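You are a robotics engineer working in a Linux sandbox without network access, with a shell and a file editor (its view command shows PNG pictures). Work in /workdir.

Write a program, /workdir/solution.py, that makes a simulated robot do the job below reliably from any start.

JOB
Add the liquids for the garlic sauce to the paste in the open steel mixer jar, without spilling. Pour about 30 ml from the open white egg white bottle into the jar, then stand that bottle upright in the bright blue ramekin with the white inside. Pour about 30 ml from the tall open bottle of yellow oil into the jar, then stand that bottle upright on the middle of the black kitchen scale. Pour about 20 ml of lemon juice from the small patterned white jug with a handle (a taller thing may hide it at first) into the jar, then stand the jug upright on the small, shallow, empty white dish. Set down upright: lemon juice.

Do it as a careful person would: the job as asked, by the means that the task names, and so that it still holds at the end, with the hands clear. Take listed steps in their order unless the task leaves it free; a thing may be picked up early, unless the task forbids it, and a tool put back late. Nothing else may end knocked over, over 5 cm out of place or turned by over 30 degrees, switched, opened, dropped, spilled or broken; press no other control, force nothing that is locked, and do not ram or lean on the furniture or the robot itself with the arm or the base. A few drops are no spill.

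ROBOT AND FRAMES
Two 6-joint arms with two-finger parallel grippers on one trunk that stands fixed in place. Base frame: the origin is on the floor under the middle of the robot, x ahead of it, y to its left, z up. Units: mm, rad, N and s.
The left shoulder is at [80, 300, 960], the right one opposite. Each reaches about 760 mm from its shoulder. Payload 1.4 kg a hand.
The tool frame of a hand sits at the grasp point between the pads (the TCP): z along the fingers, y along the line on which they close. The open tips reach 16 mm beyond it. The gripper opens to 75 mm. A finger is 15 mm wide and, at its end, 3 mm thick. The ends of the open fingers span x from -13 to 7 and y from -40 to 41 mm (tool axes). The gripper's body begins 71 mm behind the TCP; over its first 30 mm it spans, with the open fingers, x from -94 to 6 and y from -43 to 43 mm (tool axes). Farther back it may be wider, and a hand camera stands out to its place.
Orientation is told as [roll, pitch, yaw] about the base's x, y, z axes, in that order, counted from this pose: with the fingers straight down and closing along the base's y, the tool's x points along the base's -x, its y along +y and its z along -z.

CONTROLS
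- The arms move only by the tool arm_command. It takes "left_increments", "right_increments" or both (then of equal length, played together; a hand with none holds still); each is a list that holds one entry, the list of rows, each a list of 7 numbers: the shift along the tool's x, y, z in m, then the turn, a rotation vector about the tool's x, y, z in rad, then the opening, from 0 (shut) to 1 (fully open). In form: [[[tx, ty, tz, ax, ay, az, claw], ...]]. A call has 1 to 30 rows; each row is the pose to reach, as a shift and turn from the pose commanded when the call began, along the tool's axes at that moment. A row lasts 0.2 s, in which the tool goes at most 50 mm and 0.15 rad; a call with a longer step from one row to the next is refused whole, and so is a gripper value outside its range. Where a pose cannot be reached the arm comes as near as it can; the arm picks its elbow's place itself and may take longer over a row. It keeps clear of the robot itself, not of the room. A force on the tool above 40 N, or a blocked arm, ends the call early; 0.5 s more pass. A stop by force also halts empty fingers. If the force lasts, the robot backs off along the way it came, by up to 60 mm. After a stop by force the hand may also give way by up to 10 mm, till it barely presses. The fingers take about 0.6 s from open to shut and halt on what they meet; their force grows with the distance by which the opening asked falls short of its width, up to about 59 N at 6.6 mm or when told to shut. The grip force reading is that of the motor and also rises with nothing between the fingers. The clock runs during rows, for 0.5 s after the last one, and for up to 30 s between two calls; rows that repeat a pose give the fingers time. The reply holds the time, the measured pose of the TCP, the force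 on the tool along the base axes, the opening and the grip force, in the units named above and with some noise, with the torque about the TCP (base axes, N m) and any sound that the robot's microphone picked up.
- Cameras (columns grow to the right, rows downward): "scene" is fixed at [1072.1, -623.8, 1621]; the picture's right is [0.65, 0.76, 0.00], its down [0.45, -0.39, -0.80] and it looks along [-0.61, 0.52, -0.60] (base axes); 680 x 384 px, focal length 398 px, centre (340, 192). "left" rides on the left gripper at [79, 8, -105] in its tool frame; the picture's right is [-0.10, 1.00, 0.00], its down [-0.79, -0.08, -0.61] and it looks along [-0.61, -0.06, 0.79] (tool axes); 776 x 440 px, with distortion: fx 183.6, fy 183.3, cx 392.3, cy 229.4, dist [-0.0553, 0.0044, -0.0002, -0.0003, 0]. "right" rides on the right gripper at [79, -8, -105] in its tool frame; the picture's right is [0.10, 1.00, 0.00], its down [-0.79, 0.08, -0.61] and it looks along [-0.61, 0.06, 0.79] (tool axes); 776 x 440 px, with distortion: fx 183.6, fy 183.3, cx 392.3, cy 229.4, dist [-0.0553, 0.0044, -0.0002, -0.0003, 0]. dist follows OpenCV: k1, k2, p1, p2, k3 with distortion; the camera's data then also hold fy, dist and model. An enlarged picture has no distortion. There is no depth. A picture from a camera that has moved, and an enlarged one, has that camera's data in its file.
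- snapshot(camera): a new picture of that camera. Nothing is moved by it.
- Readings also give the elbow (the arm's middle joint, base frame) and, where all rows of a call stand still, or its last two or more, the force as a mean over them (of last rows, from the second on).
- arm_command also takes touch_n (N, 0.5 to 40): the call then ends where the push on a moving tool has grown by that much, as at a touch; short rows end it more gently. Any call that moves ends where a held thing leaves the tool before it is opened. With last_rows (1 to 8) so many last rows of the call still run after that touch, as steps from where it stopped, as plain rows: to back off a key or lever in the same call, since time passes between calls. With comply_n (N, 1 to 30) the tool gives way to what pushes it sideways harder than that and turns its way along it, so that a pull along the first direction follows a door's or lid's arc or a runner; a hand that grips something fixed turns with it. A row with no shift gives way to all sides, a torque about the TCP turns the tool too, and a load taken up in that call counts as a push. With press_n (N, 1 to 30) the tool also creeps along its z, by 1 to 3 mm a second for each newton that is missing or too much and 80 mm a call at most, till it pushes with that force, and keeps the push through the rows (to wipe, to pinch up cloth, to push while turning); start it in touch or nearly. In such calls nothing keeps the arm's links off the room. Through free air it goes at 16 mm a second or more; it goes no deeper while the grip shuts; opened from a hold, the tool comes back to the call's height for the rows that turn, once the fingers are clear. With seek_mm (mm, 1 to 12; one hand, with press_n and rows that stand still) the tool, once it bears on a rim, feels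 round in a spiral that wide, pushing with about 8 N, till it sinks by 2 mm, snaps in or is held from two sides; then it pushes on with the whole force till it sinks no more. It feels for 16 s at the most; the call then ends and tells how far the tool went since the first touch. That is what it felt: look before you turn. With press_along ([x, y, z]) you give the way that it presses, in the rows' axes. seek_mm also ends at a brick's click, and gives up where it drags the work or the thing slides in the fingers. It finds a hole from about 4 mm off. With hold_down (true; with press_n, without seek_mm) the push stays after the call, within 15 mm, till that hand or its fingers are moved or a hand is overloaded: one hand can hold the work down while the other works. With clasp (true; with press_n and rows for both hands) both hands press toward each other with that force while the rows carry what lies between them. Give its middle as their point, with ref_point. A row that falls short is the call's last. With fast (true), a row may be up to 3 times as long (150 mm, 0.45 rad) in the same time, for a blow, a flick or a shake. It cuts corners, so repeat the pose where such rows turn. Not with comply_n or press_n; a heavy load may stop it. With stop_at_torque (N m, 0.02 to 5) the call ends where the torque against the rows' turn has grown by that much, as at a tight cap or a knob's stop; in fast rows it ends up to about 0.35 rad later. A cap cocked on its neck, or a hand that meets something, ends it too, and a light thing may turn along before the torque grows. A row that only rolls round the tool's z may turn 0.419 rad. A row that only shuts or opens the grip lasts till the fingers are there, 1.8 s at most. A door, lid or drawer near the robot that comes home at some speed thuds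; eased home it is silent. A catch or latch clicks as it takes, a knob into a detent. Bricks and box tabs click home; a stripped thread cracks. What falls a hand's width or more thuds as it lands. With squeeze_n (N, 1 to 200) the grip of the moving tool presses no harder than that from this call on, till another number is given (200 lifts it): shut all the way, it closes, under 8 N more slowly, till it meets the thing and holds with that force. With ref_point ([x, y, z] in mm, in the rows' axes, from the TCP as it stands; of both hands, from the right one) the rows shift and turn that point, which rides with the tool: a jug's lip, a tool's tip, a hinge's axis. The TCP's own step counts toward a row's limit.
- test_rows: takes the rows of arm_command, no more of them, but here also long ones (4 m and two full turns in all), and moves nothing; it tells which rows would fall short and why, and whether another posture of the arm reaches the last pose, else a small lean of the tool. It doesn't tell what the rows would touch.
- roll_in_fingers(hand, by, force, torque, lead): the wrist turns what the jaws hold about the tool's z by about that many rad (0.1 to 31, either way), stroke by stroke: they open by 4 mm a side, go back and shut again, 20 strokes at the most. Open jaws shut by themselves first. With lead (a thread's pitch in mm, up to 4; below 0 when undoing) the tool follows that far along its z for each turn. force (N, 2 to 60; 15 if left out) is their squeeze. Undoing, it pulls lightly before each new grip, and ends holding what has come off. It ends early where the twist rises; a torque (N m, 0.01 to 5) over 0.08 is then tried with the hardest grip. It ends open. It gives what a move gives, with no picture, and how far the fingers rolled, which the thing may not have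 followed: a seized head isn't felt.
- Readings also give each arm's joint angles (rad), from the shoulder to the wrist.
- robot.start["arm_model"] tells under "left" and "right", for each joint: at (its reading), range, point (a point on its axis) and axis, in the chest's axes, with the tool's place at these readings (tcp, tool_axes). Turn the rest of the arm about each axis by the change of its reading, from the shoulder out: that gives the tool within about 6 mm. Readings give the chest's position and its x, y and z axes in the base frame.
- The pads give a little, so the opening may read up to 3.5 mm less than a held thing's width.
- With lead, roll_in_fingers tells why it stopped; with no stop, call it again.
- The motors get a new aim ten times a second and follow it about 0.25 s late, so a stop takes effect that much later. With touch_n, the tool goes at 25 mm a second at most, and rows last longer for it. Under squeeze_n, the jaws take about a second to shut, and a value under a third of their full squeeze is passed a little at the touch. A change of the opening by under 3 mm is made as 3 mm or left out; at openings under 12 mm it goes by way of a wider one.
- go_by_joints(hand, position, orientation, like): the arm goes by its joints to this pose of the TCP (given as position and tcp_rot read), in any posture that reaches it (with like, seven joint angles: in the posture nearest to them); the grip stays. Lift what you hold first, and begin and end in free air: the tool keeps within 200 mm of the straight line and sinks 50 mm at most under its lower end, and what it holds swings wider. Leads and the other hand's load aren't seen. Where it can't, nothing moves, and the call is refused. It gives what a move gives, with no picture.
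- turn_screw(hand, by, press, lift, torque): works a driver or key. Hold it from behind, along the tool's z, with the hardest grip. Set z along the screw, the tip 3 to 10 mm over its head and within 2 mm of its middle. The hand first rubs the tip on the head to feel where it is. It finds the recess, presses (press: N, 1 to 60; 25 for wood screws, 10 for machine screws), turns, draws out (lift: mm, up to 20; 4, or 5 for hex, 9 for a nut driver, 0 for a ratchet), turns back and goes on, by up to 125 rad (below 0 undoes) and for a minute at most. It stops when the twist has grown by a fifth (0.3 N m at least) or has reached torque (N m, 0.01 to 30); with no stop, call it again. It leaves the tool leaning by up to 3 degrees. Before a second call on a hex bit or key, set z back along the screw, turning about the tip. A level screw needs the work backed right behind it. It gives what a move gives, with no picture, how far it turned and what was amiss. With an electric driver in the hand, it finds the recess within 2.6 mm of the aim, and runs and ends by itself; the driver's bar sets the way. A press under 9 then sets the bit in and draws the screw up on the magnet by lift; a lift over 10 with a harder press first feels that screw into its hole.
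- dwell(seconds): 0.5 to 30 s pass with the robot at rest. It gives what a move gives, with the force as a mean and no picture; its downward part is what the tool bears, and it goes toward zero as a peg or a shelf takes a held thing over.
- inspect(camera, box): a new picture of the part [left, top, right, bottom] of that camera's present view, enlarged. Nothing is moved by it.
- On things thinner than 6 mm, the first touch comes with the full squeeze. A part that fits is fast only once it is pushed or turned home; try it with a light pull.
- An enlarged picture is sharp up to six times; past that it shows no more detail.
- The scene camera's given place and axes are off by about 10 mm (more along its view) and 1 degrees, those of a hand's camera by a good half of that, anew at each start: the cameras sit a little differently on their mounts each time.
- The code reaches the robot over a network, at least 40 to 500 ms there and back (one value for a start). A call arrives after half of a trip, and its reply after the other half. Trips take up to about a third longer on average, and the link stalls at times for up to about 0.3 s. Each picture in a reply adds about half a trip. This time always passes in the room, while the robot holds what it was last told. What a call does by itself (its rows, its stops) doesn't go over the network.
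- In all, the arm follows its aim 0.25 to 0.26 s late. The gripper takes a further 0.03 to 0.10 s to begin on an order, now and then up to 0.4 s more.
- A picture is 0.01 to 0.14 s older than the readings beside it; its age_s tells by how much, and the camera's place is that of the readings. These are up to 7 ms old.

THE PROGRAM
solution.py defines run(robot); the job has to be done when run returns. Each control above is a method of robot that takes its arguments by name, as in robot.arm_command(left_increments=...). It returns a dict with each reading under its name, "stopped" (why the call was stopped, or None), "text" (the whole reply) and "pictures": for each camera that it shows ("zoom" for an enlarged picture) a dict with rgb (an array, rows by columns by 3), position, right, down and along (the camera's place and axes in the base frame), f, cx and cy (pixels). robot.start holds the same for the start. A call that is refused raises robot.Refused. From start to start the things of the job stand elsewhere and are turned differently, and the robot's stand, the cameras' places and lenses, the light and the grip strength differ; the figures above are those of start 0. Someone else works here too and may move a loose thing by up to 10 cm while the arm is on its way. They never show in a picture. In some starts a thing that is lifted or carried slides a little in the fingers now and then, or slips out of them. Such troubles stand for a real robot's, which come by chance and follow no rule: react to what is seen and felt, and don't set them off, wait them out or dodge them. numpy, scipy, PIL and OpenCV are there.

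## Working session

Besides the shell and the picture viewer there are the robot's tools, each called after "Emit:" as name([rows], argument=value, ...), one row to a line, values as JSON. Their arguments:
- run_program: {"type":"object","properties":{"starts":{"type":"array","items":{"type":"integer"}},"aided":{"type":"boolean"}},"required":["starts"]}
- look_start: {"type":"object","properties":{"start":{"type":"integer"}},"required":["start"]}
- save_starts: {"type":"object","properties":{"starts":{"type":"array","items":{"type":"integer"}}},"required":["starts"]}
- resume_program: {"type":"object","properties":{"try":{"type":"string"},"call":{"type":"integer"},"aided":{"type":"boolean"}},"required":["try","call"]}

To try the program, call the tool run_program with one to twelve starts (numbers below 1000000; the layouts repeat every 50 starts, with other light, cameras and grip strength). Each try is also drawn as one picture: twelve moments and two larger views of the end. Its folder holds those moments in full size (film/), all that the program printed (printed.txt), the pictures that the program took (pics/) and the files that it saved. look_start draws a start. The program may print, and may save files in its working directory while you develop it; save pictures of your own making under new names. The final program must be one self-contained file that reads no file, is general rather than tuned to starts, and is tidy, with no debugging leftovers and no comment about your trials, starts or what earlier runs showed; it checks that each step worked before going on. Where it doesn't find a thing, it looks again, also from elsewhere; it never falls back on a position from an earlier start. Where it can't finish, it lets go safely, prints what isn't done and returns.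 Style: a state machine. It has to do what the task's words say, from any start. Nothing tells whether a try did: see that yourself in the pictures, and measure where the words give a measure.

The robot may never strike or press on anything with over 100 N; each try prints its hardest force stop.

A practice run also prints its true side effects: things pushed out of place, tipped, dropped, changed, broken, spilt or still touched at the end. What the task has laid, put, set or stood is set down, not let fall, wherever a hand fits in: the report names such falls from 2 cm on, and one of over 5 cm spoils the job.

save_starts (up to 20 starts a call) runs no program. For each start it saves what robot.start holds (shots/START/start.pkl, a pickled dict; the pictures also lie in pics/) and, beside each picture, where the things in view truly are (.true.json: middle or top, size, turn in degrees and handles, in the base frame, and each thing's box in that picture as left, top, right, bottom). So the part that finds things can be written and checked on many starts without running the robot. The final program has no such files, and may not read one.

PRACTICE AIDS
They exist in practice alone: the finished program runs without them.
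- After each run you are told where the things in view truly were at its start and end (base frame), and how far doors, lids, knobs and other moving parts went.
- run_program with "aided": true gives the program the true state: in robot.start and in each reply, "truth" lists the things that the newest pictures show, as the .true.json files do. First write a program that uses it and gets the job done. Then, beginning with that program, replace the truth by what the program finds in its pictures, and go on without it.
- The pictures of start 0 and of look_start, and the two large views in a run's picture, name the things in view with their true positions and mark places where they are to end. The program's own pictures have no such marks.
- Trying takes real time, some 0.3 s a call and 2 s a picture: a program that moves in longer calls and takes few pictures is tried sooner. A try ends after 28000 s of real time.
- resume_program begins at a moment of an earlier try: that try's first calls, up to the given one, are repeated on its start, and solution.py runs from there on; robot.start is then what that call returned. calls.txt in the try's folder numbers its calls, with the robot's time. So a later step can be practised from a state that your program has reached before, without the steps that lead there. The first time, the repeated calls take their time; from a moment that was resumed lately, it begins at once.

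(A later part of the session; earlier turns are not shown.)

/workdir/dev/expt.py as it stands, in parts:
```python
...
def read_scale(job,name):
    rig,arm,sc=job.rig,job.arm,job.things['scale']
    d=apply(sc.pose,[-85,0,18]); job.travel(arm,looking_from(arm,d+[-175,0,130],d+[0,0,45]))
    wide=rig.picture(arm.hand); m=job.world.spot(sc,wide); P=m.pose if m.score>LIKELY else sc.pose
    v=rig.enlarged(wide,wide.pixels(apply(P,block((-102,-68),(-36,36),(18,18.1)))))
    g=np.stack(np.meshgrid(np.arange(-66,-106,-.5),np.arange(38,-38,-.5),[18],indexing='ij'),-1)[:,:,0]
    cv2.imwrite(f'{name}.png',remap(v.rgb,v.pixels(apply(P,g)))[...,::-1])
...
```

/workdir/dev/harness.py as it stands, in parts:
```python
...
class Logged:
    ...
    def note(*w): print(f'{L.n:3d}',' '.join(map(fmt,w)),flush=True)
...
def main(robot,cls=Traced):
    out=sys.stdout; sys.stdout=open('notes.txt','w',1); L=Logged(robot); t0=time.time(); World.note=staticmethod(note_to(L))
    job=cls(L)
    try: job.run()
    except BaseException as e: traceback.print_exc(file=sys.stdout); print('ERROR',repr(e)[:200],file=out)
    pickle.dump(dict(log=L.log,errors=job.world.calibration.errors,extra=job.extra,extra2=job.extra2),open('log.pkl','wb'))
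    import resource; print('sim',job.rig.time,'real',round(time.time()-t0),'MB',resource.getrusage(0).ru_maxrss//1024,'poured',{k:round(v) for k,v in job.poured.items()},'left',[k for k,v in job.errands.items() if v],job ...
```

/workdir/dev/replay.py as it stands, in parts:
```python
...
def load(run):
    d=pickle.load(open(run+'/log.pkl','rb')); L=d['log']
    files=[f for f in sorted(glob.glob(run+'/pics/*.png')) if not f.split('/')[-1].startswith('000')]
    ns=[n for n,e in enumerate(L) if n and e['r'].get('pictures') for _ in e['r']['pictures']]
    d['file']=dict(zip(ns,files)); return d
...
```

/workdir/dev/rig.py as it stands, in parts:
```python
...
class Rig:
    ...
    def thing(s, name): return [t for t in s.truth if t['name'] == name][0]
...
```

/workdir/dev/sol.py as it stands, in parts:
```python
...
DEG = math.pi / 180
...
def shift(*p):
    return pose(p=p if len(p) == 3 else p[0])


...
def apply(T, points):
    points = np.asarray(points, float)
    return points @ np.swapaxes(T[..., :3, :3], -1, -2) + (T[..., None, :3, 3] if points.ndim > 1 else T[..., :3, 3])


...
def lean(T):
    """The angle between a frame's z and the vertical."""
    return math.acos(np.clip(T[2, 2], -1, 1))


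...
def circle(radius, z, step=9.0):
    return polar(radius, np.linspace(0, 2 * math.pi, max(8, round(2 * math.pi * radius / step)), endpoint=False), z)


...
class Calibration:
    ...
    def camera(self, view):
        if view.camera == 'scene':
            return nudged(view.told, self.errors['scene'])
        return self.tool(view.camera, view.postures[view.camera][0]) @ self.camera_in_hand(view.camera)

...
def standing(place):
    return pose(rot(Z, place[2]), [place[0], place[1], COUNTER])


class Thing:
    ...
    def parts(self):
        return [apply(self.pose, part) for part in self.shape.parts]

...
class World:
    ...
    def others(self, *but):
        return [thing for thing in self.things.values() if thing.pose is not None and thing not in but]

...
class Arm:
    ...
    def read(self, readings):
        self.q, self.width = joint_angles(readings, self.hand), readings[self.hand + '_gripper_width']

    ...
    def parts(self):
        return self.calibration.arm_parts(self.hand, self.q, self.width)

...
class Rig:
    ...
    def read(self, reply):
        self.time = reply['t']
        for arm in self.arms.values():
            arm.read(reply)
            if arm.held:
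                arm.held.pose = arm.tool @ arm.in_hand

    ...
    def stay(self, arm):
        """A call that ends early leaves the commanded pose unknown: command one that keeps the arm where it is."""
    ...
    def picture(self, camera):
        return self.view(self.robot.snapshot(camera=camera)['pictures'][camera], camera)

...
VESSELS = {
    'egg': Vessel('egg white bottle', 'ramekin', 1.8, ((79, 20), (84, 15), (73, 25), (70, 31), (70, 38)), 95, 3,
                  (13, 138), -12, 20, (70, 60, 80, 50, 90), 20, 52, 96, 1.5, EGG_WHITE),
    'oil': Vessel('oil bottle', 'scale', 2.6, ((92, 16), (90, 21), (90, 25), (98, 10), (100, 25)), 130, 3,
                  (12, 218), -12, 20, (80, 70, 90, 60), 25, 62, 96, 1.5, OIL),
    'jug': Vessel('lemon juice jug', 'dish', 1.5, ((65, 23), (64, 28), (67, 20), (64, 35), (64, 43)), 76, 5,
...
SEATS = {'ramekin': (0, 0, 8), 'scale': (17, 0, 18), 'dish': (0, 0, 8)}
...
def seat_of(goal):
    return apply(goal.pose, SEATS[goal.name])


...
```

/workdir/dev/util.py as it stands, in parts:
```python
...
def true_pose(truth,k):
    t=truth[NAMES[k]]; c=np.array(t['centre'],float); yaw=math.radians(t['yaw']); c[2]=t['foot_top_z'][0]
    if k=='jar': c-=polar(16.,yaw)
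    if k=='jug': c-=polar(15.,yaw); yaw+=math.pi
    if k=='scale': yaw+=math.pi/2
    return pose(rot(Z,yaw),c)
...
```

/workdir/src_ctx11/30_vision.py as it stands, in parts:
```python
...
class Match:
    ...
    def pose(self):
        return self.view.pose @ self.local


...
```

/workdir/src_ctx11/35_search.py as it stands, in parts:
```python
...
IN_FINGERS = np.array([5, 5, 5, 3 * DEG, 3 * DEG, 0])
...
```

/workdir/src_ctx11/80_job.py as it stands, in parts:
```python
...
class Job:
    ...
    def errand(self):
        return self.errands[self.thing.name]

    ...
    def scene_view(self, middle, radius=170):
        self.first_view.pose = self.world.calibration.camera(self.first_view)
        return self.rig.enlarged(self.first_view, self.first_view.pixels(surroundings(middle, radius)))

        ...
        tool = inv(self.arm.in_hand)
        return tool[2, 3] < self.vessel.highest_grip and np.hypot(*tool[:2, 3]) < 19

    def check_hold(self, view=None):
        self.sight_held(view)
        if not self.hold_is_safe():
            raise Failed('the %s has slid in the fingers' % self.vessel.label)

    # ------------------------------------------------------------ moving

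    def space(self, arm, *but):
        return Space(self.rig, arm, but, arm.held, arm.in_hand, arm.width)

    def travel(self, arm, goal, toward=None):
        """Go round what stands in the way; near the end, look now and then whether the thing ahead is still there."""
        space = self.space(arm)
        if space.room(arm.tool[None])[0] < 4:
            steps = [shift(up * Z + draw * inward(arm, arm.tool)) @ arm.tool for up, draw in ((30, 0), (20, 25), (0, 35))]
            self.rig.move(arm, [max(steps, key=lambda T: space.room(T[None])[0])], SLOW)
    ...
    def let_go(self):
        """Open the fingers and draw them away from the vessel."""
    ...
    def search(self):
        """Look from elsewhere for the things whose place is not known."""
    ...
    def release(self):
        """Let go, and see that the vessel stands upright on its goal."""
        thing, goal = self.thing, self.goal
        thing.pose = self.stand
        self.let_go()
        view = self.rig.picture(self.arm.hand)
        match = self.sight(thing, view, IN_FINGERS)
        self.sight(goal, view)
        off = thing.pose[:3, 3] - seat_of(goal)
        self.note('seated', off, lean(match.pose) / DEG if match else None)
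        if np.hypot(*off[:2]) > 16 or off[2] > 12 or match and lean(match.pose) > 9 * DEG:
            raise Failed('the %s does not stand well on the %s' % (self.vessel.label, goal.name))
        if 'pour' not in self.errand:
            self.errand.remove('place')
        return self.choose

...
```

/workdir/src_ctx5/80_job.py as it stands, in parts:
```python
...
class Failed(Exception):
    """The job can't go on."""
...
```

View /workdir/pics/a.png

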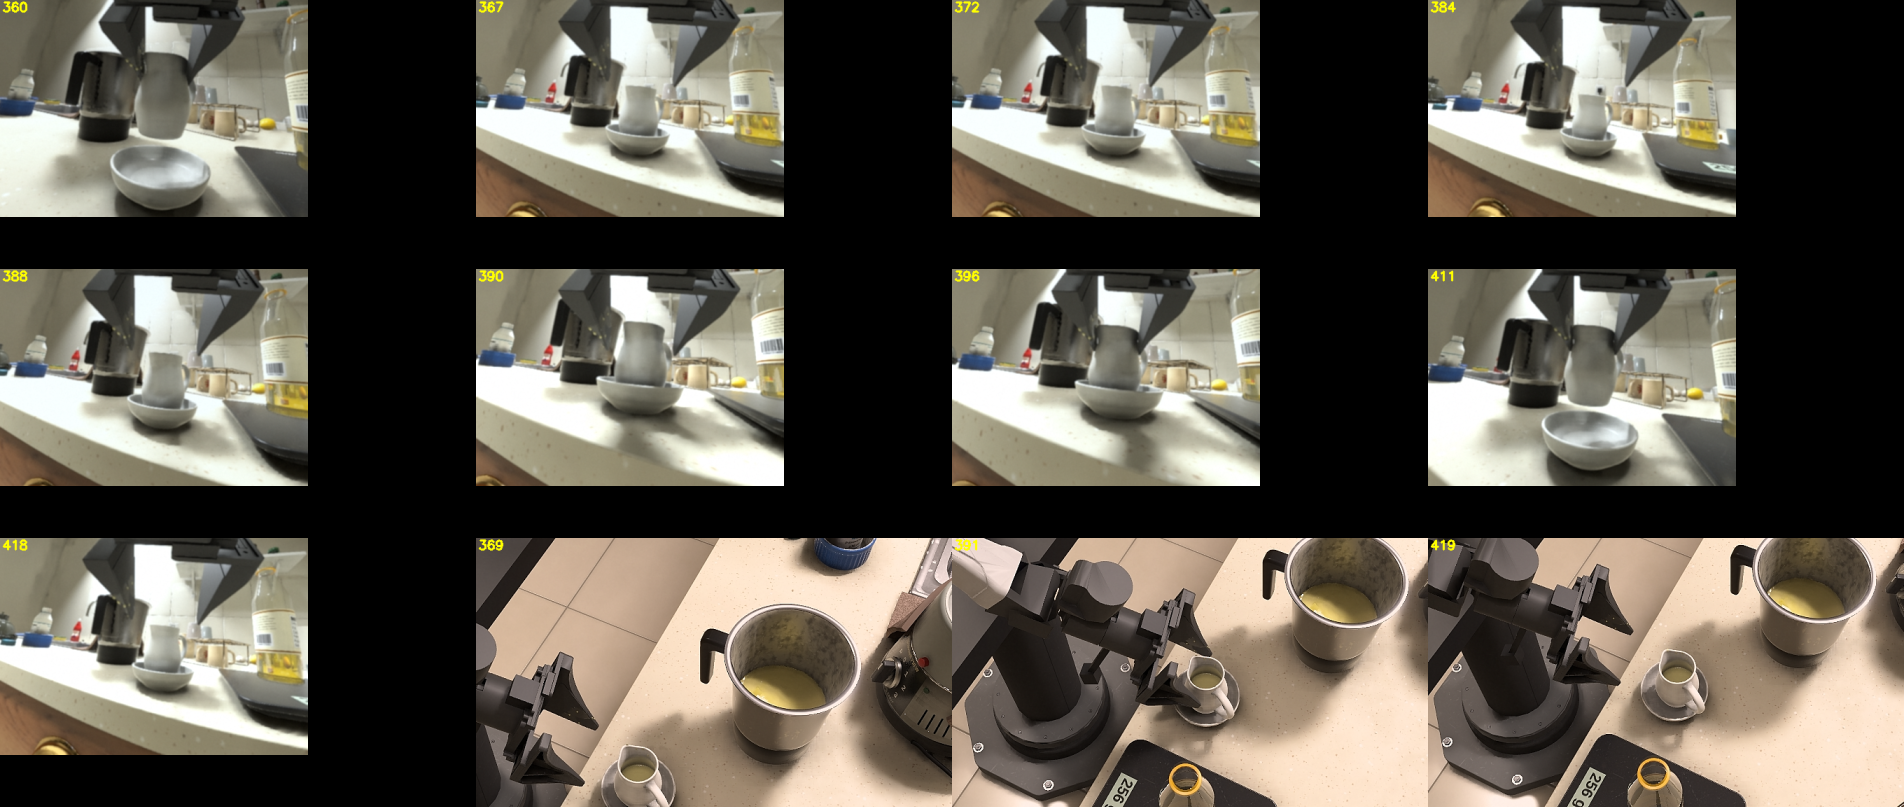

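```bash
cd /workdir/dev; cat expt.py; sed -n 88,140p ../src/20_shapes.py; sed -n 1,98p ../src/40_world.py; sed -n 108,124p ../src/80_job.py; grep -n "^NEARBY\|^IN_FINGERS\|^CLOSELY\|^ROUGHLY\|^SURE\|^TURNING" ../src/*.py
```

```text
"""Pour experiments with weighing (development only)."""
from harness import *
def read_scale(job,name):
    rig,arm,sc=job.rig,job.arm,job.things['scale']
    d=apply(sc.pose,[-85,0,18]); job.travel(arm,looking_from(arm,d+[-175,0,130],d+[0,0,45]))
    wide=rig.picture(arm.hand); m=job.world.spot(sc,wide); P=m.pose if m.score>LIKELY else sc.pose
    v=rig.enlarged(wide,wide.pixels(apply(P,block((-102,-68),(-36,36),(18,18.1)))))
    g=np.stack(np.meshgrid(np.arange(-66,-106,-.5),np.arange(38,-38,-.5),[18],indexing='ij'),-1)[:,:,0]
    cv2.imwrite(f'{name}.png',remap(v.rgb,v.pixels(apply(P,g)))[...,::-1])
class Expt(Traced):
    which='egg'; cycles=3
    def survey(self):
        n=super().survey()
        VESSELS['egg'].goal=VESSELS['jug'].goal='scale'
        self.errands={k:[] for k in VESSELS}; self.errands[self.which]=['place']
        if self.which=='jug': VESSELS['oil'].goal='dish'; self.errands['oil']=['place']
        self.estimates=[]
        return n
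    def look_over(self):
        views=self.scene_views()+[self.rig.picture(hand) for hand in SIDE]
        for k in {self.thing.name,'jar','scale'}:
            if self.things[k] is not self.arm.held and self.things[k].pose is not None: self.world.stays(self.things[k],views)
    def release(self):
        n=super().release()
        if self.thing.name!=self.which or self.errand: return n
        read_scale(self,f'w{self.weighings}'); self.weighings+=1
        self.estimates.append(round(self.poured[self.which],1)); self.poured[self.which]=0.0
        if self.weighings>self.cycles:
            self.troubles.append(('est',self.estimates[1:])); return None
        self.errands[self.which]=['pour','place']
        return n
def rounded_rectangle(half_x, half_y, corner, z):
    angle = np.linspace(0, math.pi / 2, 5)
    arcs = [polar(corner, angle + k * math.pi / 2, z) + [sx * (half_x - corner), sy * (half_y - corner), 0]
            for k, (sx, sy) in enumerate([(1, 1), (-1, 1), (-1, -1), (1, -1)])]
    return np.vstack(arcs + [arcs[0][:1]])


def upright_curve(points):
    return [(x, 0, z) for x, z in points]


def spout(radius):
    angle = np.linspace(-0.5, 0.5, 9)
    return polar(radius + 7.0 * np.exp(-(angle / 0.36) ** 2), angle, 79.5)


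# The jug's spout points along its x, the jar's handle too; the scale's display lies toward its -x.
SHAPES = {
    'egg': Shape(
        [(25.5, 0), (28.2, 5), (28.2, 93), (26.5, 99), (15, 119), (15, 138)], [(4, 118, ANY), (124, 138, ANY)],
        [(26, 0.5, ANY, 0), (28.2, 21.4, TEAL, 2), (28.2, 78, TEAL, 2), (16.8, 121.5, TEAL, 3), (14.7, 138, ANY, 0)],
        paint=[('white', 28, 10), ('white', 28, 87), ('white', 21, 109), ('white', 15, 131)]),
    'oil': Shape(
        [(28, 0), (30.8, 6), (30.8, 138), (13.5, 192), (13.5, 218)], [(4, 190, ANY)],
        [(28.5, 0.5, ANY, 0), (31, 44.6, BROWN, 2.5), (31, 110, BROWN, 2.5), (15.2, 201, YELLOW, 3)],
        paint=[('yellow', 30.8, 20), ('yellow', 30.8, 33)]),
    'jug': Shape(
        [(22, 0), (23, 3), (28.7, 22), (29.8, 29), (28.8, 38), (24.9, 55), (23.7, 64), (24.4, 80)], [(2, 70, ANY)],
        [(22.2, 0.5, ANY, 0), (23.5, 79.5, LIGHTER, 2.5)], [(spout(23.5), LIGHTER, 2.5)],
        [(upright_curve([(-28, 66.5), (-38, 69.5), (-50, 65), (-57.5, 54), (-56, 44), (-48, 33), (-38, 23), (-32, 21)]), 4.1, ANY)],
        [('white', 27, 16), ('white', 28, 40), ('white', 23.5, 64)]),
    'jar': Shape(
        [(52.8, 0), (52.8, 18), (55.3, 19), (55.3, 42), (57.5, 45), (59.7, 60), (70, 165), (80, 168), (80, 171)],
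        [(1, 41, DARKER), (46, 160, ANY)],
        [(53, 0, DARKER, 0), (56, 42.6, LIGHTER, 0), (80, 169, ANY, 0), (71.5, 171, ANY, 0)],
        tubes=[(upright_curve([(100, 60), (103, 158)]), 9.0, DARKER), (upright_curve([(78, 156), (96, 156)]), 8.0, DARKER)],
        paint=[('black', 53.5, 10), ('black', 56, 30)]),
    'ramekin': Shape(
        [(42.2, 0), (43.5, 38), (45, 40), (45, 44), (42.7, 46)], [(1, 44, BLUER)],
        [(42, 0, BLUER, 0), (42.7, 46, WHITER, 0)],
        paint=[('blue', 42.5, 10), ('blue', 43.5, 34)]),
    'dish': Shape(
        [(30, 0), (32, 3), (42, 10), (46.5, 20), (47.3, 25), (46, 26)], [(8, 25, ANY)],
        [(47.3, 25, ANY, 0), (42.3, 10.3, ANY, 0)],
        paint=[('white', 0, 10), ('white', 18, 12), ('white', -25, 12)]),
    'scale': Shape(
        [(1, 0), (1, 17)],
        wires=[(rounded_rectangle(110, 85, 18, 17), DARKER, 0),
               (rounded_rectangle(12.7, 30.5, 1, 18) - 85.3 * X, LIGHTER, 0)],
        paint=[('black', r, 18) for r in (-60, -30, 0, 40, 70)], body=block((-110, 110), (-85, 85), (17, 19))),
}


# ---------------------------------------------------------------- calibration and what stands where

# An arm's errors: six joint offsets, a shift, and its camera's shift and turn on the mount.
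ARM_SPREAD = np.r_[np.array([0.7, 0.5, 1.0, 2.5, 2.2, 3.5]) * DEG, [15] * 3, [5] * 3, [0.7 * DEG] * 3]
SCENE_SPREAD = np.r_[[12] * 3, [1.2 * DEG] * 3]
# Scores of a fit that may be, and that surely is, the thing.
LIKELY, SURE = 0.33, 0.42


def joint_angles(readings, hand):
    return np.delete(readings[hand + '_joint angles'], 2)


class Calibration:
    """What the readings miss: the errors of each arm and of the scene camera."""

    def __init__(self, start):
        self.errors = {'left': np.zeros(15), 'right': np.zeros(15), 'scene': np.zeros(6)}
        self.home = {hand: joint_angles(start, hand) for hand in SIDE}
        self.mount = {hand: inv(forward(hand, self.home[hand])) @ View(start['pictures'][hand], hand, {}).told for hand in SIDE}

    def chain(self, hand, q):
        T, links = chain(hand, q + self.errors[hand][:6])
        return shift(self.errors[hand][6:9]) @ T, links + self.errors[hand][6:9]

    def tool(self, hand, q):
        return self.chain(hand, q)[0]

    def joints(self, hand, T):
        """The readings at which the tool truly is at T, and the angle that they leave to the nearest limit."""
        q, spare = inverse(hand, shift(-self.errors[hand][6:9]) @ T)
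        q = q - self.errors[hand][:6]
        return q, np.minimum(spare, np.minimum(inverse(hand, forward(hand, q))[1], room_in_range(q)))

    def camera_in_hand(self, hand):
        return nudged(self.mount[hand], self.errors[hand][9:])

    def camera(self, view):
        if view.camera == 'scene':
            return nudged(view.told, self.errors['scene'])
        return self.tool(view.camera, view.postures[view.camera][0]) @ self.camera_in_hand(view.camera)

    def arm_parts(self, hand, q, opening):
        T, links = self.chain(hand, q)
        return [apply(T, part) for part in hand_parts(hand, opening)] + link_parts(links)

    def robot_parts(self, view):
        parts = [part for hand, posture in view.postures.items() for part in self.arm_parts(hand, *posture)]
        return [part for part in parts if np.linalg.norm(part - view.eye, axis=1).min() > 25]

    def take_bearings(self, view):
        """Measure how a wide view lies to the room's lines, and where it has its own fingers."""
        view.pose = self.camera(view)
        if view.camera != 'scene':
            q, opening = view.postures[view.camera]
            match = fit(view, finger_outline(opening), self.tool(view.camera, q), np.r_[6, 6, 6, [DEG] * 3], 14)
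            view.fingers = match.local[:3, 3] if match.score > 0.55 else None
        view.screen(self.robot_parts(view))
        axes, information = level_with_room(view, (4 if view.camera == 'scene' else 11) * DEG)
        view.level = axes, weight_of(information, [0.2 * DEG] * 3)

    def adjust(self, views, things):
        """Solve for all errors and the things' places at once."""
        def misfit(x):
            self.errors = dict(left=x[:15], right=x[15:30], scene=x[30:36])
            for view in views:
                view.pose = self.camera(view)
            rows = [x[:36] / np.r_[ARM_SPREAD, ARM_SPREAD, SCENE_SPREAD]]
            rows += [(self.tool(hand, q) - forward(hand, q))[:3, 3] / 5 for hand, q in self.home.items()]
            measured = [view.level[1] @ turn_of(view.pose[:3, :3] @ view.level[0].T) for view in views if view.level]
            measured += [(inv(self.camera_in_hand(view.camera))[:3, 3] - view.fingers) / 0.8
                         for view in views if view.fingers is not None]
            for thing, place in zip(things, x[36:].reshape(-1, 3)):
                measured += list(thing.misfit(place))
            return np.concatenate(rows + [damped(row) for row in measured])

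        start = np.concatenate([*self.errors.values(), *(thing.place for thing in things)])
        scale = np.r_[ARM_SPREAD, ARM_SPREAD, SCENE_SPREAD, [10, 10, 0.1] * len(things)]
        x = least_squares(misfit, start, x_scale=scale, ftol=1e-3, max_nfev=20).x
        misfit(x)
        for thing, place in zip(things, x[36:].reshape(-1, 3)):
            thing.pose = standing(place)


def damped(error):
    """An error in standard deviations, scaled so that a gross one weighs little."""
    size = (error ** 2).sum(-1, keepdims=True) / 16 + 1e-9
    return error * np.sqrt(np.log1p(size) / size)


def standing(place):
    return pose(rot(Z, place[2]), [place[0], place[1], COUNTER])


class Thing:
    def __init__(self, name):
        self.name, self.shape = name, SHAPES[name]
        self.pose, self.matches = None, []
            raise Failed('the %s is not where it was' % thing.name)
        return None

    def sight_held(self, view=None):
        """Follow a slide of the vessel in the fingers, by what has changed in their camera since it was gripped."""
        arm, thing, view = self.arm, self.thing, view or self.rig.picture(self.arm.hand)
        self.world.screen([view], thing)
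        expected, downhill = arm.tool @ self.first_seen, unit(arm.tool[2, 1] * arm.tool[:3, 1] - Z)
        still = fit(view, thing.shape, expected, 0.1 * IN_FINGERS, 4)
        slid = max((fit(view, thing.shape, shift(slide * downhill) @ expected, self.play, 14) for slide in (0, 13, 26, 39)),
                   key=lambda match: match.score * match.seen)
        self.note('held', still.score, slid.score, slid.seen, difference(slid.pose, expected) / [1, 1, 1, DEG, DEG, DEG], arm.weight, arm.width)
        if slid.seen > 0.5 and slid.score > max(0.45, still.score + 0.12):
            thing.pose = slid.pose @ inv(expected) @ thing.pose
            self.first_seen, arm.in_hand = inv(arm.tool) @ slid.pose, inv(arm.tool) @ thing.pose
            self.note('SLID', inv(arm.in_hand)[:3, 3])

../src/35_search.py:9:ROUGHLY = np.array([9, 9, 6, 0.4 * DEG, 0.4 * DEG, 0])
../src/35_search.py:10:CLOSELY = np.array([4, 4, 2.5, 0.3 * DEG, 0.3 * DEG, 0])
../src/35_search.py:11:NEARBY = np.array([6, 6, 2.5, 0.4 * DEG, 0.4 * DEG, 0])
../src/35_search.py:12:IN_FINGERS = np.array([5, 5, 5, 3 * DEG, 3 * DEG, 0])
../src/35_search.py:13:TURNING = np.array([0, 0, 0, 0, 0, 5 * DEG])
```

```bash
cd /workdir; for f in runs/02[5-9]*/notes.txt runs/030*/notes.txt; do grep -B2 " seated " $f | awk '/sight|stays/{a=b; b=$3" "$4} /seated/{ if (a ~ /jug/ || b ~ /dish/) print a,"|",b,"|",$0}'; done | cut -c1-120
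```

```text
oil 0.61 | dish 0.62 |  61 seated [-0.2  0.3  3.6] 0.61
jug 0.62 | scale 0.93 | 107 seated [ 3.7 -1.1  1.9] 1.54
jug 0.64 | scale 0.97 | 235 seated [-2.8 -0.5  1.7] 1.42
jug 0.66 | scale 0.94 | 341 seated [2.1 7.1 1.7] 1.36
jug 0.68 | scale 0.97 | 512 seated [ 4.9 -1.4  1.9] 2.32
jug 0.60 | dish 0.60 | 374 seated [ 3.2 -5.7  4.8] 2.69
jug 0.48 | dish 0.57 | 314 seated [-2.  -2.2  1. ] 0.99
jug 0.47 | dish 0.71 | 318 seated [-1.9 -1.2  3.5] 1.17
oil 0.65 | dish 0.64 |  64 seated [0.3 5.  2.6] 1.01
jug 0.57 | scale 0.94 | 109 seated [-0.2 -2.1  0.2] 4.13
jug 0.65 | scale 0.78 | 256 seated [-0.2  3.9  1.6] 0.63
jug 0.62 | scale 0.73 | 500 seated [-7.1  0.5  1.8] 0.90
oil 0.57 | dish 0.65 |  70 seated [-5.   3.8  2.6] 0.24
jug 0.68 | scale 0.89 | 111 seated [ 6.2 -1.4  1.8] 2.60
jug 0.66 | scale 0.83 | 224 seated [ 6.  -0.5  1.5] 1.29
jug 0.52 | scale 0.75 | 345 seated [ 0.4 -0.6  2.7] 1.46
jug 0.62 | dish 0.56 | 357 seated [-2.9  0.6 -0.3] 1.48
jug 0.61 | dish 0.57 | 332 seated [-4.8 -3.8  4.1] 2.39
jug 0.52 | dish 0.67 | 354 seated [-1.5 -2.9  3. ] 2.61
jug 0.60 | dish 0.55 | 385 seated [-0.8 -1.1  2.1] 1.22
jug 0.65 | dish 0.58 | 341 seated [-4.8 -4.3  3. ] 3.28
jug 0.53 | dish 0.54 | 330 seated [ 2.3 -0.4  0.6] 1.73
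jug 0.53 | dish 0.53 | 336 seated [-5.7 -0.3  3.8] 3.44
jug 0.52 | dish 0.69 | 339 seated [2.9 0.7 4.1] 1.86
jug 0.58 | dish 0.62 | 242 seated [-6.6 -6.3  0.9] 2.32
jug 0.50 | dish 0.57 | 252 seated [-0.3 -2.8  0.3] 1.15
jug 0.60 | dish 0.53 | 236 seated [ 0.4 -0.9  0.2] 1.04
jug 0.48 | dish 0.56 | 363 seated [0.7 2.6 3. ] 2.47
jug 0.56 | dish 0.57 | 374 seated [-1.  -2.7  3.6] 2.21
oil 0.70 | dish 0.52 | 275 seated [-2.6 -0.5  3.3] 0.90
jug 0.58 | scale 0.96 | 319 seated [-0.5  1.2  3.4] 1.01
jug 0.49 | scale 0.86 | 423 seated [-2.2 -2.9  1.8] 1.83
oil 0.68 | dish 0.63 | 289 seated [ 0.5 -0.3  2.4] 0.76
jug 0.57 | scale 0.97 | 332 seated [0.3 1.2 2.6] 2.23
jug 0.64 | scale 0.90 | 437 seated [-1.9  1.2  1.5] 1.20
oil 0.67 | dish 0.52 | 234 seated [-5.2  0.2  2.4] 1.13
jug 0.65 | scale 0.96 | 287 seated [ 1.4 -2.9  2.1] 0.93
jug 0.46 | scale 0.87 | 384 seated [-6.1 -2.9  1. ] 2.64
```

```bash
cd /workdir/dev; python3 - <<'E'
from ed import *
s=open('../src/80_job.py').read()
a=s.index("    def release(self):"); b=s.index("        if 'pour' not in self.errand:\n            self.errand.remove('place')")
s=s[:a]+'''    def release(self):
        """Let go, and see that the vessel stands upright on its goal. The scene camera settles a doubt."""
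        self.thing.pose = self.stand
        self.let_go()
        if self.is_seated(self.rig.picture(self.arm.hand)) is False and not self.is_seated(self.scene_view(self.stand[:3, 3])):
            raise Failed('the %s does not stand well on the %s' % (self.vessel.label, self.goal.name))
'''+s[b:]
s=s.replace('''    # ------------------------------------------------------------ moving

    def space(''','''    def is_seated(self, view):
        """Whether the vessel stands upright on the middle of its goal, or None if this view finds no fault but is unclear."""
        self.thing.pose = self.stand
        match = self.sight(self.thing, view, IN_FINGERS)
        self.sight(self.goal, view)
        off = self.thing.pose[:3, 3] - seat_of(self.goal)
        self.note('seated', off, lean(match.pose) / DEG if match else None)
        if np.hypot(*off[:2]) > 16 or off[2] > 12:
            return False
        return match and lean(match.pose) < 9 * DEG

    # ------------------------------------------------------------ moving

    def space(''')
open('../src/80_job.py','w').write(s)
E
python3 build.py; grep -n "class Match" -A22 ../src/30_vision.py; sed -n 1,14p ../src/35_search.py
cat > weigh.py <<'E'
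"""Weigh the three vessels at the start of a start, or (resumed) at the end of a try."""
from expt import *
import re,glob
class Weigh(Traced):
    steps=[]; earlier=None
    def add_spot(self,name,xy):
        t=Thing('dish'); t.name=name; t.pose=standing([xy[0],xy[1],0]); t.parts=lambda:[apply(t.pose,circle(8,0))]; self.things[name]=t; SEATS[name]=(0,0,0)
    def sight(self,thing,*a,**k):
        return None if thing.name.startswith('spot') else super().sight(thing,*a,**k)
    def look_over(self): pass
    def is_seated(self,view): self.sight(self.thing,view,IN_FINGERS); return True
    def middle_spot(self):
        edge=self.things['scale'].pose[0,3]-115; pts=cKDTree(np.vstack([p for t in self.world.others() if t.name!='egg' for p in t.parts()])[:,:2])
        C=np.array([(x,y) for x in np.arange(edge+25,edge+110,10) for y in np.arange(40,170,10)])
        return C[np.argmax(np.minimum(pts.query(C)[0],95)-0.15*C[:,1])]
    def next_step(self):
        self.errands={k:[] for k in VESSELS}
        if not self.steps: return None
        k,goal=self.steps.pop(0); VESSELS[k].goal=goal; self.errands[k]=['place']
        return self.choose
    def survey(self):
        if self.earlier is None:
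            n=super().survey()
            if n!=self.choose:
                for k,t in self.things.items():
                    if t.pose is None: t.pose=true_pose(self.L.truth,k)
            pickle.dump(dict(errors=self.world.calibration.errors,poses={k:t.pose for k,t in self.things.items()},truth=dict(self.L.truth)),open(f'/workdir/cache/w_{self.number}.dat','wb'))
            self.add_spot('spot',self.middle_spot())
            self.steps=[('egg','spot'),('egg','scale'),('egg','spot'),('oil','scale'),('oil','dish'),('jug','scale')]
        else:
            A=self.earlier; self.world.calibration.errors=A['errors']; self.first_view.pose=self.world.calibration.camera(self.first_view)
            off=A['poses']['jar'][:3,3]-true_pose(A['truth'],'jar')[:3,3]
            for k,t in self.things.items(): t.pose=shift(off)@true_pose({**A['truth'],**self.L.truth},k)
            for arm in self.rig.arms.values(): self.rig.stay(arm)
            self.add_spot('spot',self.middle_spot()); self.add_spot('spot_oil',A['poses']['oil'][:2,3]); 
            self.arm=self.rig.arms['right']; read_scale(self,'w_oil')
            self.add_spot('spot_jug',A['poses']['jug'][:2,3])
            self.steps=[('oil','spot_jug'),('jug','scale'),('jug','dish'),('egg','spot'),('egg','scale')]
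        return self.next_step()
    def release(self):
        n=super().release()
        if self.goal.name=='scale': read_scale(self,'w_'+self.thing.name)
        return self.next_step()
class Resumed:
    def __init__(s,robot):
        s.robot=robot; s.Refused=robot.Refused; P={c:robot.snapshot(camera=c) for c in('scene','left','right')}
        s.start=dict(robot.start,pictures={c:p['pictures'][c] for c,p in P.items()},truth=[t for p in P.values() for t in p.get('truth') or []])
    def __getattr__(s,n): return getattr(s.robot,n)
def weigh(robot):
    Weigh.number=int(re.search(r'start(\d+)',os.getcwd()).group(1))
    if robot.start['t']>5:
        Weigh.earlier=pickle.load(open(f'/workdir/cache/w_{Weigh.number}.dat','rb')); robot=Resumed(robot)
    main(robot,Weigh)
E
sed -i "s/^START=.*/import re; START=int((re.search(r'start(\\\\d+)',os.getcwd()) or [0,0])[1])/" harness.py; grep -n "^START\|START=" harness.py
cp ../solution.py ../final_v1.py
cat > ../solution.py <<'E'
import sys; sys.path.insert(0,'/workdir/dev')
from weigh import weigh
def run(robot): weigh(robot)
E
python3 -c "import weigh"; grep -n "lacking" -A4 ../src/80_job.py | head -40
```

```text
184:class Match:
185-    """A shape fitted to one view: its pose, how well its edges agree, the share in sight, and its information."""
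186-
187-    def __init__(self, view, found, score=0.0, seen=0.0, information=np.zeros((6, 6))):
188-        self.view, self.score, self.seen = view, score, seen
189-        self.local = inv(view.pose) @ found
190-        self.weight = weight_of(information, [1.5, 1.5, 1.5, 0.5 * DEG, 0.5 * DEG, 2 * DEG])
191-
192-    @property
193-    def pose(self):
194-        return self.view.pose @ self.local
195-
196-
197-def best_shift(strength, slopes, prior):
198-    """The step, over a grid of the three best told directions, that lays most edges on peaks."""
199-    whiten = np.linalg.cholesky(np.linalg.inv(prior))
200-    _, size, axes = np.linalg.svd(slopes @ whiten, full_matrices=False)
201-    size = size[:3] / math.sqrt(len(slopes))
202-    counts = np.minimum(np.round(2.5 * size / 0.7), [9, 9, 4])
203-    grid = np.stack(np.meshgrid(*[np.arange(-n, n + 1) * 0.7 / s for n, s in zip(counts, size)]), -1).reshape(-1, 3)
204-    trials = grid @ axes[:3] @ whiten.T
205-    wide = np.pad(strength, ((0, 0), (2, 2)))
206-    wide = np.maximum(wide, 0.75 * np.maximum(np.roll(wide, 1, 1), np.roll(wide, -1, 1)))
# ---------------------------------------------------------------- searching the counter

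# Tones against the counter's own: their mean, their spread, and how much finding them speaks for a thing.
COLOURS = {'white': ((-0.2, 0, 0), (0.45, 0.07, 0.12), 0.0), 'black': ((-1.25, 0.02, 0), (0.45, 0.08, 0.13), 0.7),
           'yellow': ((-0.5, 0.09, 0.42), (0.4, 0.09, 0.2), 0.7), 'blue': ((-0.95, -0.17, -0.42), (0.4, 0.13, 0.17), 0.7)}
CELL = 6.0
WORKTOP = np.stack(np.meshgrid(np.arange(270, 840, CELL), np.arange(-560, 560, CELL), [COUNTER], indexing='ij'), -1)[:, :, 0]
# How far a shape may be moved to fit a view: shifts in mm, turns in rad.
ROUGHLY = np.array([9, 9, 6, 0.4 * DEG, 0.4 * DEG, 0])
CLOSELY = np.array([4, 4, 2.5, 0.3 * DEG, 0.3 * DEG, 0])
NEARBY = np.array([6, 6, 2.5, 0.4 * DEG, 0.4 * DEG, 0])
IN_FINGERS = np.array([5, 5, 5, 3 * DEG, 3 * DEG, 0])
TURNING = np.array([0, 0, 0, 0, 0, 5 * DEG])

7:import re; START=int((re.search(r'start(\d+)',os.getcwd()) or [0,0])[1])
252:        if self.lacking():
253-            self.mishaps += PATIENCE // 3
254:            raise Failed('not found: ' + ', '.join(self.lacking()))
255-        return self.choose
256-
257:    def lacking(self):
258-        """The things that the next errand needs and whose place is not known."""
259-        needed = next(([name, VESSELS[name].goal, 'jar'] for name, errand in self.errands.items() if errand), [])
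260-        return [name for name in needed if self.things[name].pose is None]
261-
--
268:        if self.lacking():
269-            return self.search
270-        if self.arm.held:
271-            return self.carry_to_jar if 'pour' in self.errand else self.carry_to_goal
272-        return self.approach
```

Emit:
run_program(starts=[30,31,32,33], aided=true)

```text
start 30: the program ran to its end; ended at 336 s after 246 calls; force stops 0; side effects: none; picture: runs/032_start30/film.png
truly, at the start (base frame, mm): egg white bottle middle [525.0, 223.0, 969.0], turned 105.0 degrees; steel mixer jar middle [654.0, -20.0, 986.0], turned -180.0 degrees; ramekin middle [651.0, 341.0, 923.0], turned -141.0 degrees; oil bottle middle [639.0, -152.0, 1009.0], turned 9.0 degrees; kitchen scale pan top [598.0, -350.0, 918.0], turned -90.0 degrees; lemon juice jug middle [747.0, -273.0, 940.0], turned 76.0 degrees; dip dish middle [516.0, -180.0, 913.0], turned -52.0 degrees; kitchen scale tare button middle [494.0, -405.0, 919.0], slid to -0.0 (shut 0.0, open 2.0); egg white bottle cap middle [550.0, 350.0, 908.0], turned -90.0 degrees; kitchen scale middle [580.0, -350.0, 909.0], turned -90.0 degrees; lid clip middle [510.0, 591.0, 918.0], turned to 0.0 degrees (shut 0.0, open 95.0); lid clip middle [636.0, 534.0, 918.0], turned to 0.0 degrees (shut 0.0, open 95.0); domed lid middle [590.0, 600.0, 950.0], turned -90.0 degrees; small feed cap middle [590.0, 600.0, 1004.0], turned -90.0 degrees; top drawer middle [689.0, -58.0, 779.0], slid to 0.0 (shut 0.0, open 475.0); salt pot middle [750.0, -515.0, 920.0], turned -90.0 degrees
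truly, at the end (base frame, mm): egg white bottle middle [492.0, 50.0, 969.0], turned 85.0 degrees; steel mixer jar middle [654.0, -20.0, 986.0], turned -180.0 degrees; ramekin middle [651.0, 341.0, 923.0], turned -141.0 degrees; oil bottle middle [519.0, -182.0, 1017.0], turned -1.0 degrees; kitchen scale pan top [598.0, -350.0, 918.0], turned -90.0 degrees; lemon juice jug middle [608.0, -341.0, 958.0], turned 44.0 degrees; dip dish middle [516.0, -180.0, 913.0], turned -52.0 degrees; kitchen scale tare button middle [494.0, -405.0, 919.0], slid to -0.0 (shut 0.0, open 2.0); kitchen scale middle [580.0, -350.0, 909.0], turned -90.0 degrees; egg white bottle cap middle [550.0, 350.0, 908.0], turned -90.0 degrees; salt pot middle [750.0, -515.0, 920.0], turned -90.0 degrees; lid clip middle [510.0, 591.0, 918.0], turned to 0.0 degrees (shut 0.0, open 95.0); small feed cap middle [590.0, 600.0, 1004.0], turned -90.0 degrees; domed lid middle [590.0, 600.0, 950.0], turned -90.0 degrees; lid clip middle [636.0, 534.0, 918.0], turned to 0.0 degrees (shut 0.0, open 95.0)
truly, parts that move: kitchen scale tare button slides from 0 (shut) to 2 (open) mm: -0 at the start, -0 to -0 on the way, -0 at the end; lid clip turns from 0 (shut) to 95 (open) degrees: 0 at the start, 0 to 0 on the way, 0 at the end; lid clip turns from 0 (shut) to 95 (open) degrees: 0 at the start, 0 to 0 on the way, 0 at the end; top drawer slides from 0 (shut) to 475 (open) mm: 0 at the start, 0 to 0 on the way, 0 at the end; speed dial turns from 0 (shut) to 120 (open) degrees: 0 at the start, 0 to 0 on the way, 0 at the end; overload reset button slides from 0 (shut) to 3 (open) mm: -0 at the start, -0 to -0 on the way, -0 at the end; lid clip turns from 0 (shut) to 95 (open) degrees: 0 at the start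, 0 to 0 on the way, 0 at the end; drive coupler turns from 0 (shut) to 360 (open) degrees: -0 at the start, -0 to -0 on the way, -0 at the end
sim 335.5 real 1112 MB 385 poured {'egg': 0, 'oil': 0, 'jug': 0} left [] []

start 31: the program ran to its end; ended at 378 s after 246 calls; force stops 0; side effects: none; picture: runs/032_start31/film.png
truly, at the start (base frame, mm): egg white bottle middle [415.0, 177.0, 969.0], turned -58.0 degrees; steel mixer jar middle [554.0, -20.0, 986.0], turned -180.0 degrees; ramekin middle [557.0, 288.0, 923.0], turned -9.0 degrees; oil bottle middle [503.0, -191.0, 1009.0], turned 115.0 degrees; kitchen scale pan top [498.0, -350.0, 918.0], turned -90.0 degrees; lemon juice jug middle [620.0, -184.0, 940.0], turned 90.0 degrees; dip dish middle [391.0, -146.0, 913.0], turned -5.0 degrees; kitchen scale tare button middle [394.0, -405.0, 919.0], slid to -0.0 (shut 0.0, open 2.0); egg white bottle cap middle [450.0, 350.0, 908.0], turned -90.0 degrees; kitchen scale middle [480.0, -350.0, 909.0], turned -90.0 degrees; lid clip middle [410.0, 591.0, 918.0], turned to 0.0 degrees (shut 0.0, open 95.0); lid clip middle [536.0, 534.0, 918.0], turned to 0.0 degrees (shut 0.0, open 95.0); domed lid middle [490.0, 600.0, 950.0], turned -90.0 degrees; small feed cap middle [490.0, 600.0, 1004.0], turned -90.0 degrees; top drawer middle [589.0, -58.0, 779.0], slid to 0.0 (shut 0.0, open 475.0); whipping rotor middle [570.0, -20.0, 941.0], turned to -0.0 degrees (shut 0.0, open 360.0)
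truly, at the end (base frame, mm): egg white bottle middle [393.0, 50.0, 969.0], turned -81.0 degrees; steel mixer jar middle [554.0, -20.0, 986.0], turned -180.0 degrees; ramekin middle [557.0, 288.0, 923.0], turned -9.0 degrees; oil bottle middle [386.0, -146.0, 1017.0], turned 126.0 degrees; kitchen scale pan top [498.0, -350.0, 918.0], turned -90.0 degrees; lemon juice jug middle [510.0, -342.0, 958.0], turned 35.0 degrees; dip dish middle [391.0, -146.0, 913.0], turned -4.0 degrees; kitchen scale tare button middle [394.0, -405.0, 919.0], slid to -0.0 (shut 0.0, open 2.0); kitchen scale middle [480.0, -350.0, 909.0], turned -90.0 degrees; egg white bottle cap middle [450.0, 350.0, 908.0], turned -90.0 degrees; small feed cap middle [490.0, 600.0, 1004.0], turned -90.0 degrees; lid clip middle [410.0, 591.0, 918.0], turned to 0.0 degrees (shut 0.0, open 95.0); lid clip middle [536.0, 534.0, 918.0], turned to 0.0 degrees (shut 0.0, open 95.0); domed lid middle [490.0, 600.0, 950.0], turned -90.0 degrees; salt pot middle [650.0, -515.0, 920.0], turned -90.0 degrees; whipping rotor middle [570.0, -20.0, 941.0], turned to -0.0 degrees (shut 0.0, open 360.0)
truly, parts that move: kitchen scale tare button slides from 0 (shut) to 2 (open) mm: -0 at the start, -0 to -0 on the way, -0 at the end; lid clip turns from 0 (shut) to 95 (open) degrees: 0 at the start, 0 to 0 on the way, 0 at the end; lid clip turns from 0 (shut) to 95 (open) degrees: 0 at the start, 0 to 0 on the way, 0 at the end; top drawer slides from 0 (shut) to 475 (open) mm: 0 at the start, 0 to 0 on the way, 0 at the end; whipping rotor turns from 0 (shut) to 360 (open) degrees: -0 at the start, -0 to -0 on the way, -0 at the end; speed dial turns from 0 (shut) to 120 (open) degrees: 0 at the start, 0 to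 0 on the way, 0 at the end; overload reset button slides from 0 (shut) to 3 (open) mm: -0 at the start, -0 to -0 on the way, -0 at the end; drive coupler turns from 0 (shut) to 360 (open) degrees: -0 at the start, -0 to -0 on the way, -0 at the end
sim 376.7 real 1204 MB 385 poured {'egg': 0, 'oil': 0, 'jug': 0} left [] []

start 32: the program ran to its end; ended at 355 s after 248 calls; force stops 0; side effects: none; picture: runs/032_start32/film.png
truly, at the start (base frame, mm): egg white bottle middle [517.0, 152.0, 969.0], turned 2.0 degrees; steel mixer jar middle [654.0, -20.0, 986.0], turned -180.0 degrees; ramekin middle [594.0, 251.0, 923.0], turned -87.0 degrees; oil bottle middle [635.0, -162.0, 1009.0], turned -131.0 degrees; kitchen scale pan top [598.0, -350.0, 918.0], turned -90.0 degrees; lemon juice jug middle [730.0, -225.0, 940.0], turned -90.0 degrees; dip dish middle [488.0, -182.0, 913.0], turned -172.0 degrees; kitchen scale tare button middle [494.0, -405.0, 919.0], slid to -0.0 (shut 0.0, open 2.0); egg white bottle cap middle [550.0, 350.0, 908.0], turned -90.0 degrees; kitchen scale middle [580.0, -350.0, 909.0], turned -90.0 degrees; lid clip middle [510.0, 591.0, 918.0], turned to 0.0 degrees (shut 0.0, open 95.0); lid clip middle [636.0, 534.0, 918.0], turned to 0.0 degrees (shut 0.0, open 95.0); domed lid middle [590.0, 600.0, 950.0], turned -90.0 degrees; small feed cap middle [590.0, 600.0, 1004.0], turned -90.0 degrees; top drawer middle [689.0, -58.0, 779.0], slid to 0.0 (shut 0.0, open 475.0); whipping rotor middle [670.0, -20.0, 941.0], turned to -0.0 degrees (shut 0.0, open 360.0)
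truly, at the end (base frame, mm): egg white bottle middle [491.0, 50.0, 969.0], turned -7.0 degrees; steel mixer jar middle [654.0, -20.0, 986.0], turned -180.0 degrees; ramekin middle [594.0, 251.0, 923.0], turned -87.0 degrees; oil bottle middle [492.0, -179.0, 1017.0], turned -120.0 degrees; kitchen scale pan top [598.0, -350.0, 918.0], turned -90.0 degrees; lemon juice jug middle [608.0, -362.0, 958.0], turned -50.0 degrees; dip dish middle [488.0, -182.0, 913.0], turned -172.0 degrees; kitchen scale tare button middle [494.0, -405.0, 919.0], slid to -0.0 (shut 0.0, open 2.0); kitchen scale middle [580.0, -350.0, 909.0], turned -90.0 degrees; egg white bottle cap middle [550.0, 350.0, 908.0], turned -90.0 degrees; small feed cap middle [590.0, 600.0, 1004.0], turned -90.0 degrees; salt pot middle [750.0, -515.0, 920.0], turned -90.0 degrees; lid clip middle [510.0, 591.0, 918.0], turned to 0.0 degrees (shut 0.0, open 95.0); domed lid middle [590.0, 600.0, 950.0], turned -90.0 degrees; whipping rotor middle [670.0, -20.0, 941.0], turned to -0.0 degrees (shut 0.0, open 360.0); lid clip middle [636.0, 534.0, 918.0], turned to 0.0 degrees (shut 0.0, open 95.0)
truly, parts that move: kitchen scale tare button slides from 0 (shut) to 2 (open) mm: -0 at the start, -0 to -0 on the way, -0 at the end; lid clip turns from 0 (shut) to 95 (open) degrees: 0 at the start, 0 to 0 on the way, 0 at the end; lid clip turns from 0 (shut) to 95 (open) degrees: 0 at the start, 0 to 0 on the way, 0 at the end; top drawer slides from 0 (shut) to 475 (open) mm: 0 at the start, 0 to 0 on the way, 0 at the end; whipping rotor turns from 0 (shut) to 360 (open) degrees: -0 at the start, -0 to -0 on the way, -0 at the end; speed dial turns from 0 (shut) to 120 (open) degrees: 0 at the start,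 0 to 0 on the way, 0 at the end; overload reset button slides from 0 (shut) to 3 (open) mm: -0 at the start, -0 to -0 on the way, -0 at the end; lid clip turns from 0 (shut) to 95 (open) degrees: 0 at the start, 0 to 0 on the way, 0 at the end
sim 354.3 real 1159 MB 379 poured {'egg': 0, 'oil': 0, 'jug': 0} left [] []

start 33: the program ran to its end; ended at 308 s after 240 calls; force stops 0; side effects: none; picture: runs/032_start33/film.png
truly, at the start (base frame, mm): egg white bottle middle [589.0, 239.0, 969.0], turned 40.0 degrees; steel mixer jar middle [636.0, -4.0, 986.0], turned -178.0 degrees; ramekin middle [631.0, 346.0, 923.0], turned -90.0 degrees; oil bottle middle [638.0, -214.0, 1009.0], turned 103.0 degrees; kitchen scale pan top [598.0, -350.0, 918.0], turned -90.0 degrees; lemon juice jug middle [730.0, -225.0, 940.0], turned -90.0 degrees; dip dish middle [533.0, -172.0, 913.0], turned 9.0 degrees; kitchen scale tare button middle [494.0, -405.0, 919.0], slid to -0.0 (shut 0.0, open 2.0); egg white bottle cap middle [550.0, 350.0, 908.0], turned -90.0 degrees; kitchen scale middle [580.0, -350.0, 909.0], turned -90.0 degrees; lid clip middle [510.0, 591.0, 918.0], turned to 0.0 degrees (shut 0.0, open 95.0); lid clip middle [636.0, 534.0, 918.0], turned to 0.0 degrees (shut 0.0, open 95.0); domed lid middle [590.0, 600.0, 950.0], turned -90.0 degrees; small feed cap middle [590.0, 600.0, 1004.0], turned -90.0 degrees; top drawer middle [689.0, -58.0, 779.0], slid to 0.0 (shut 0.0, open 475.0); salt pot middle [750.0, -515.0, 920.0], turned -90.0 degrees
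truly, at the end (base frame, mm): egg white bottle middle [492.0, 77.0, 969.0], turned 20.0 degrees; steel mixer jar middle [636.0, -4.0, 986.0], turned -178.0 degrees; ramekin middle [631.0, 346.0, 923.0], turned -90.0 degrees; oil bottle middle [532.0, -172.0, 1017.0], turned 109.0 degrees; kitchen scale pan top [598.0, -350.0, 918.0], turned -90.0 degrees; lemon juice jug middle [608.0, -362.0, 958.0], turned -49.0 degrees; dip dish middle [533.0, -172.0, 913.0], turned 9.0 degrees; kitchen scale tare button middle [494.0, -405.0, 919.0], slid to -0.0 (shut 0.0, open 2.0); kitchen scale middle [580.0, -350.0, 909.0], turned -90.0 degrees; egg white bottle cap middle [550.0, 350.0, 908.0], turned -90.0 degrees; salt pot middle [750.0, -515.0, 920.0], turned -90.0 degrees; small feed cap middle [590.0, 600.0, 1004.0], turned -90.0 degrees; lid clip middle [510.0, 591.0, 918.0], turned to 0.0 degrees (shut 0.0, open 95.0); domed lid middle [590.0, 600.0, 950.0], turned -90.0 degrees; lid clip middle [636.0, 534.0, 918.0], turned to 0.0 degrees (shut 0.0, open 95.0)
truly, parts that move: kitchen scale tare button slides from 0 (shut) to 2 (open) mm: -0 at the start, -0 to -0 on the way, -0 at the end; lid clip turns from 0 (shut) to 95 (open) degrees: 0 at the start, 0 to 0 on the way, 0 at the end; lid clip turns from 0 (shut) to 95 (open) degrees: 0 at the start, 0 to 0 on the way, 0 at the end; top drawer slides from 0 (shut) to 475 (open) mm: 0 at the start, 0 to 0 on the way, 0 at the end; whipping rotor turns from 0 (shut) to 360 (open) degrees: -0 at the start, -0 to -0 on the way, -0 at the end; speed dial turns from 0 (shut) to 120 (open) degrees: 0 at the start, 0 to 0 on the way, 0 at the end; overload reset button slides from 0 (shut) to 3 (open) mm: -0 at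 the start, -0 to -0 on the way, -0 at the end; drive coupler turns from 0 (shut) to 360 (open) degrees: -0 at the start, -0 to -0 on the way, -0 at the end
sim 307.7 real 1028 MB 381 poured {'egg': 0, 'oil': 0, 'jug': 0} left [] []
```

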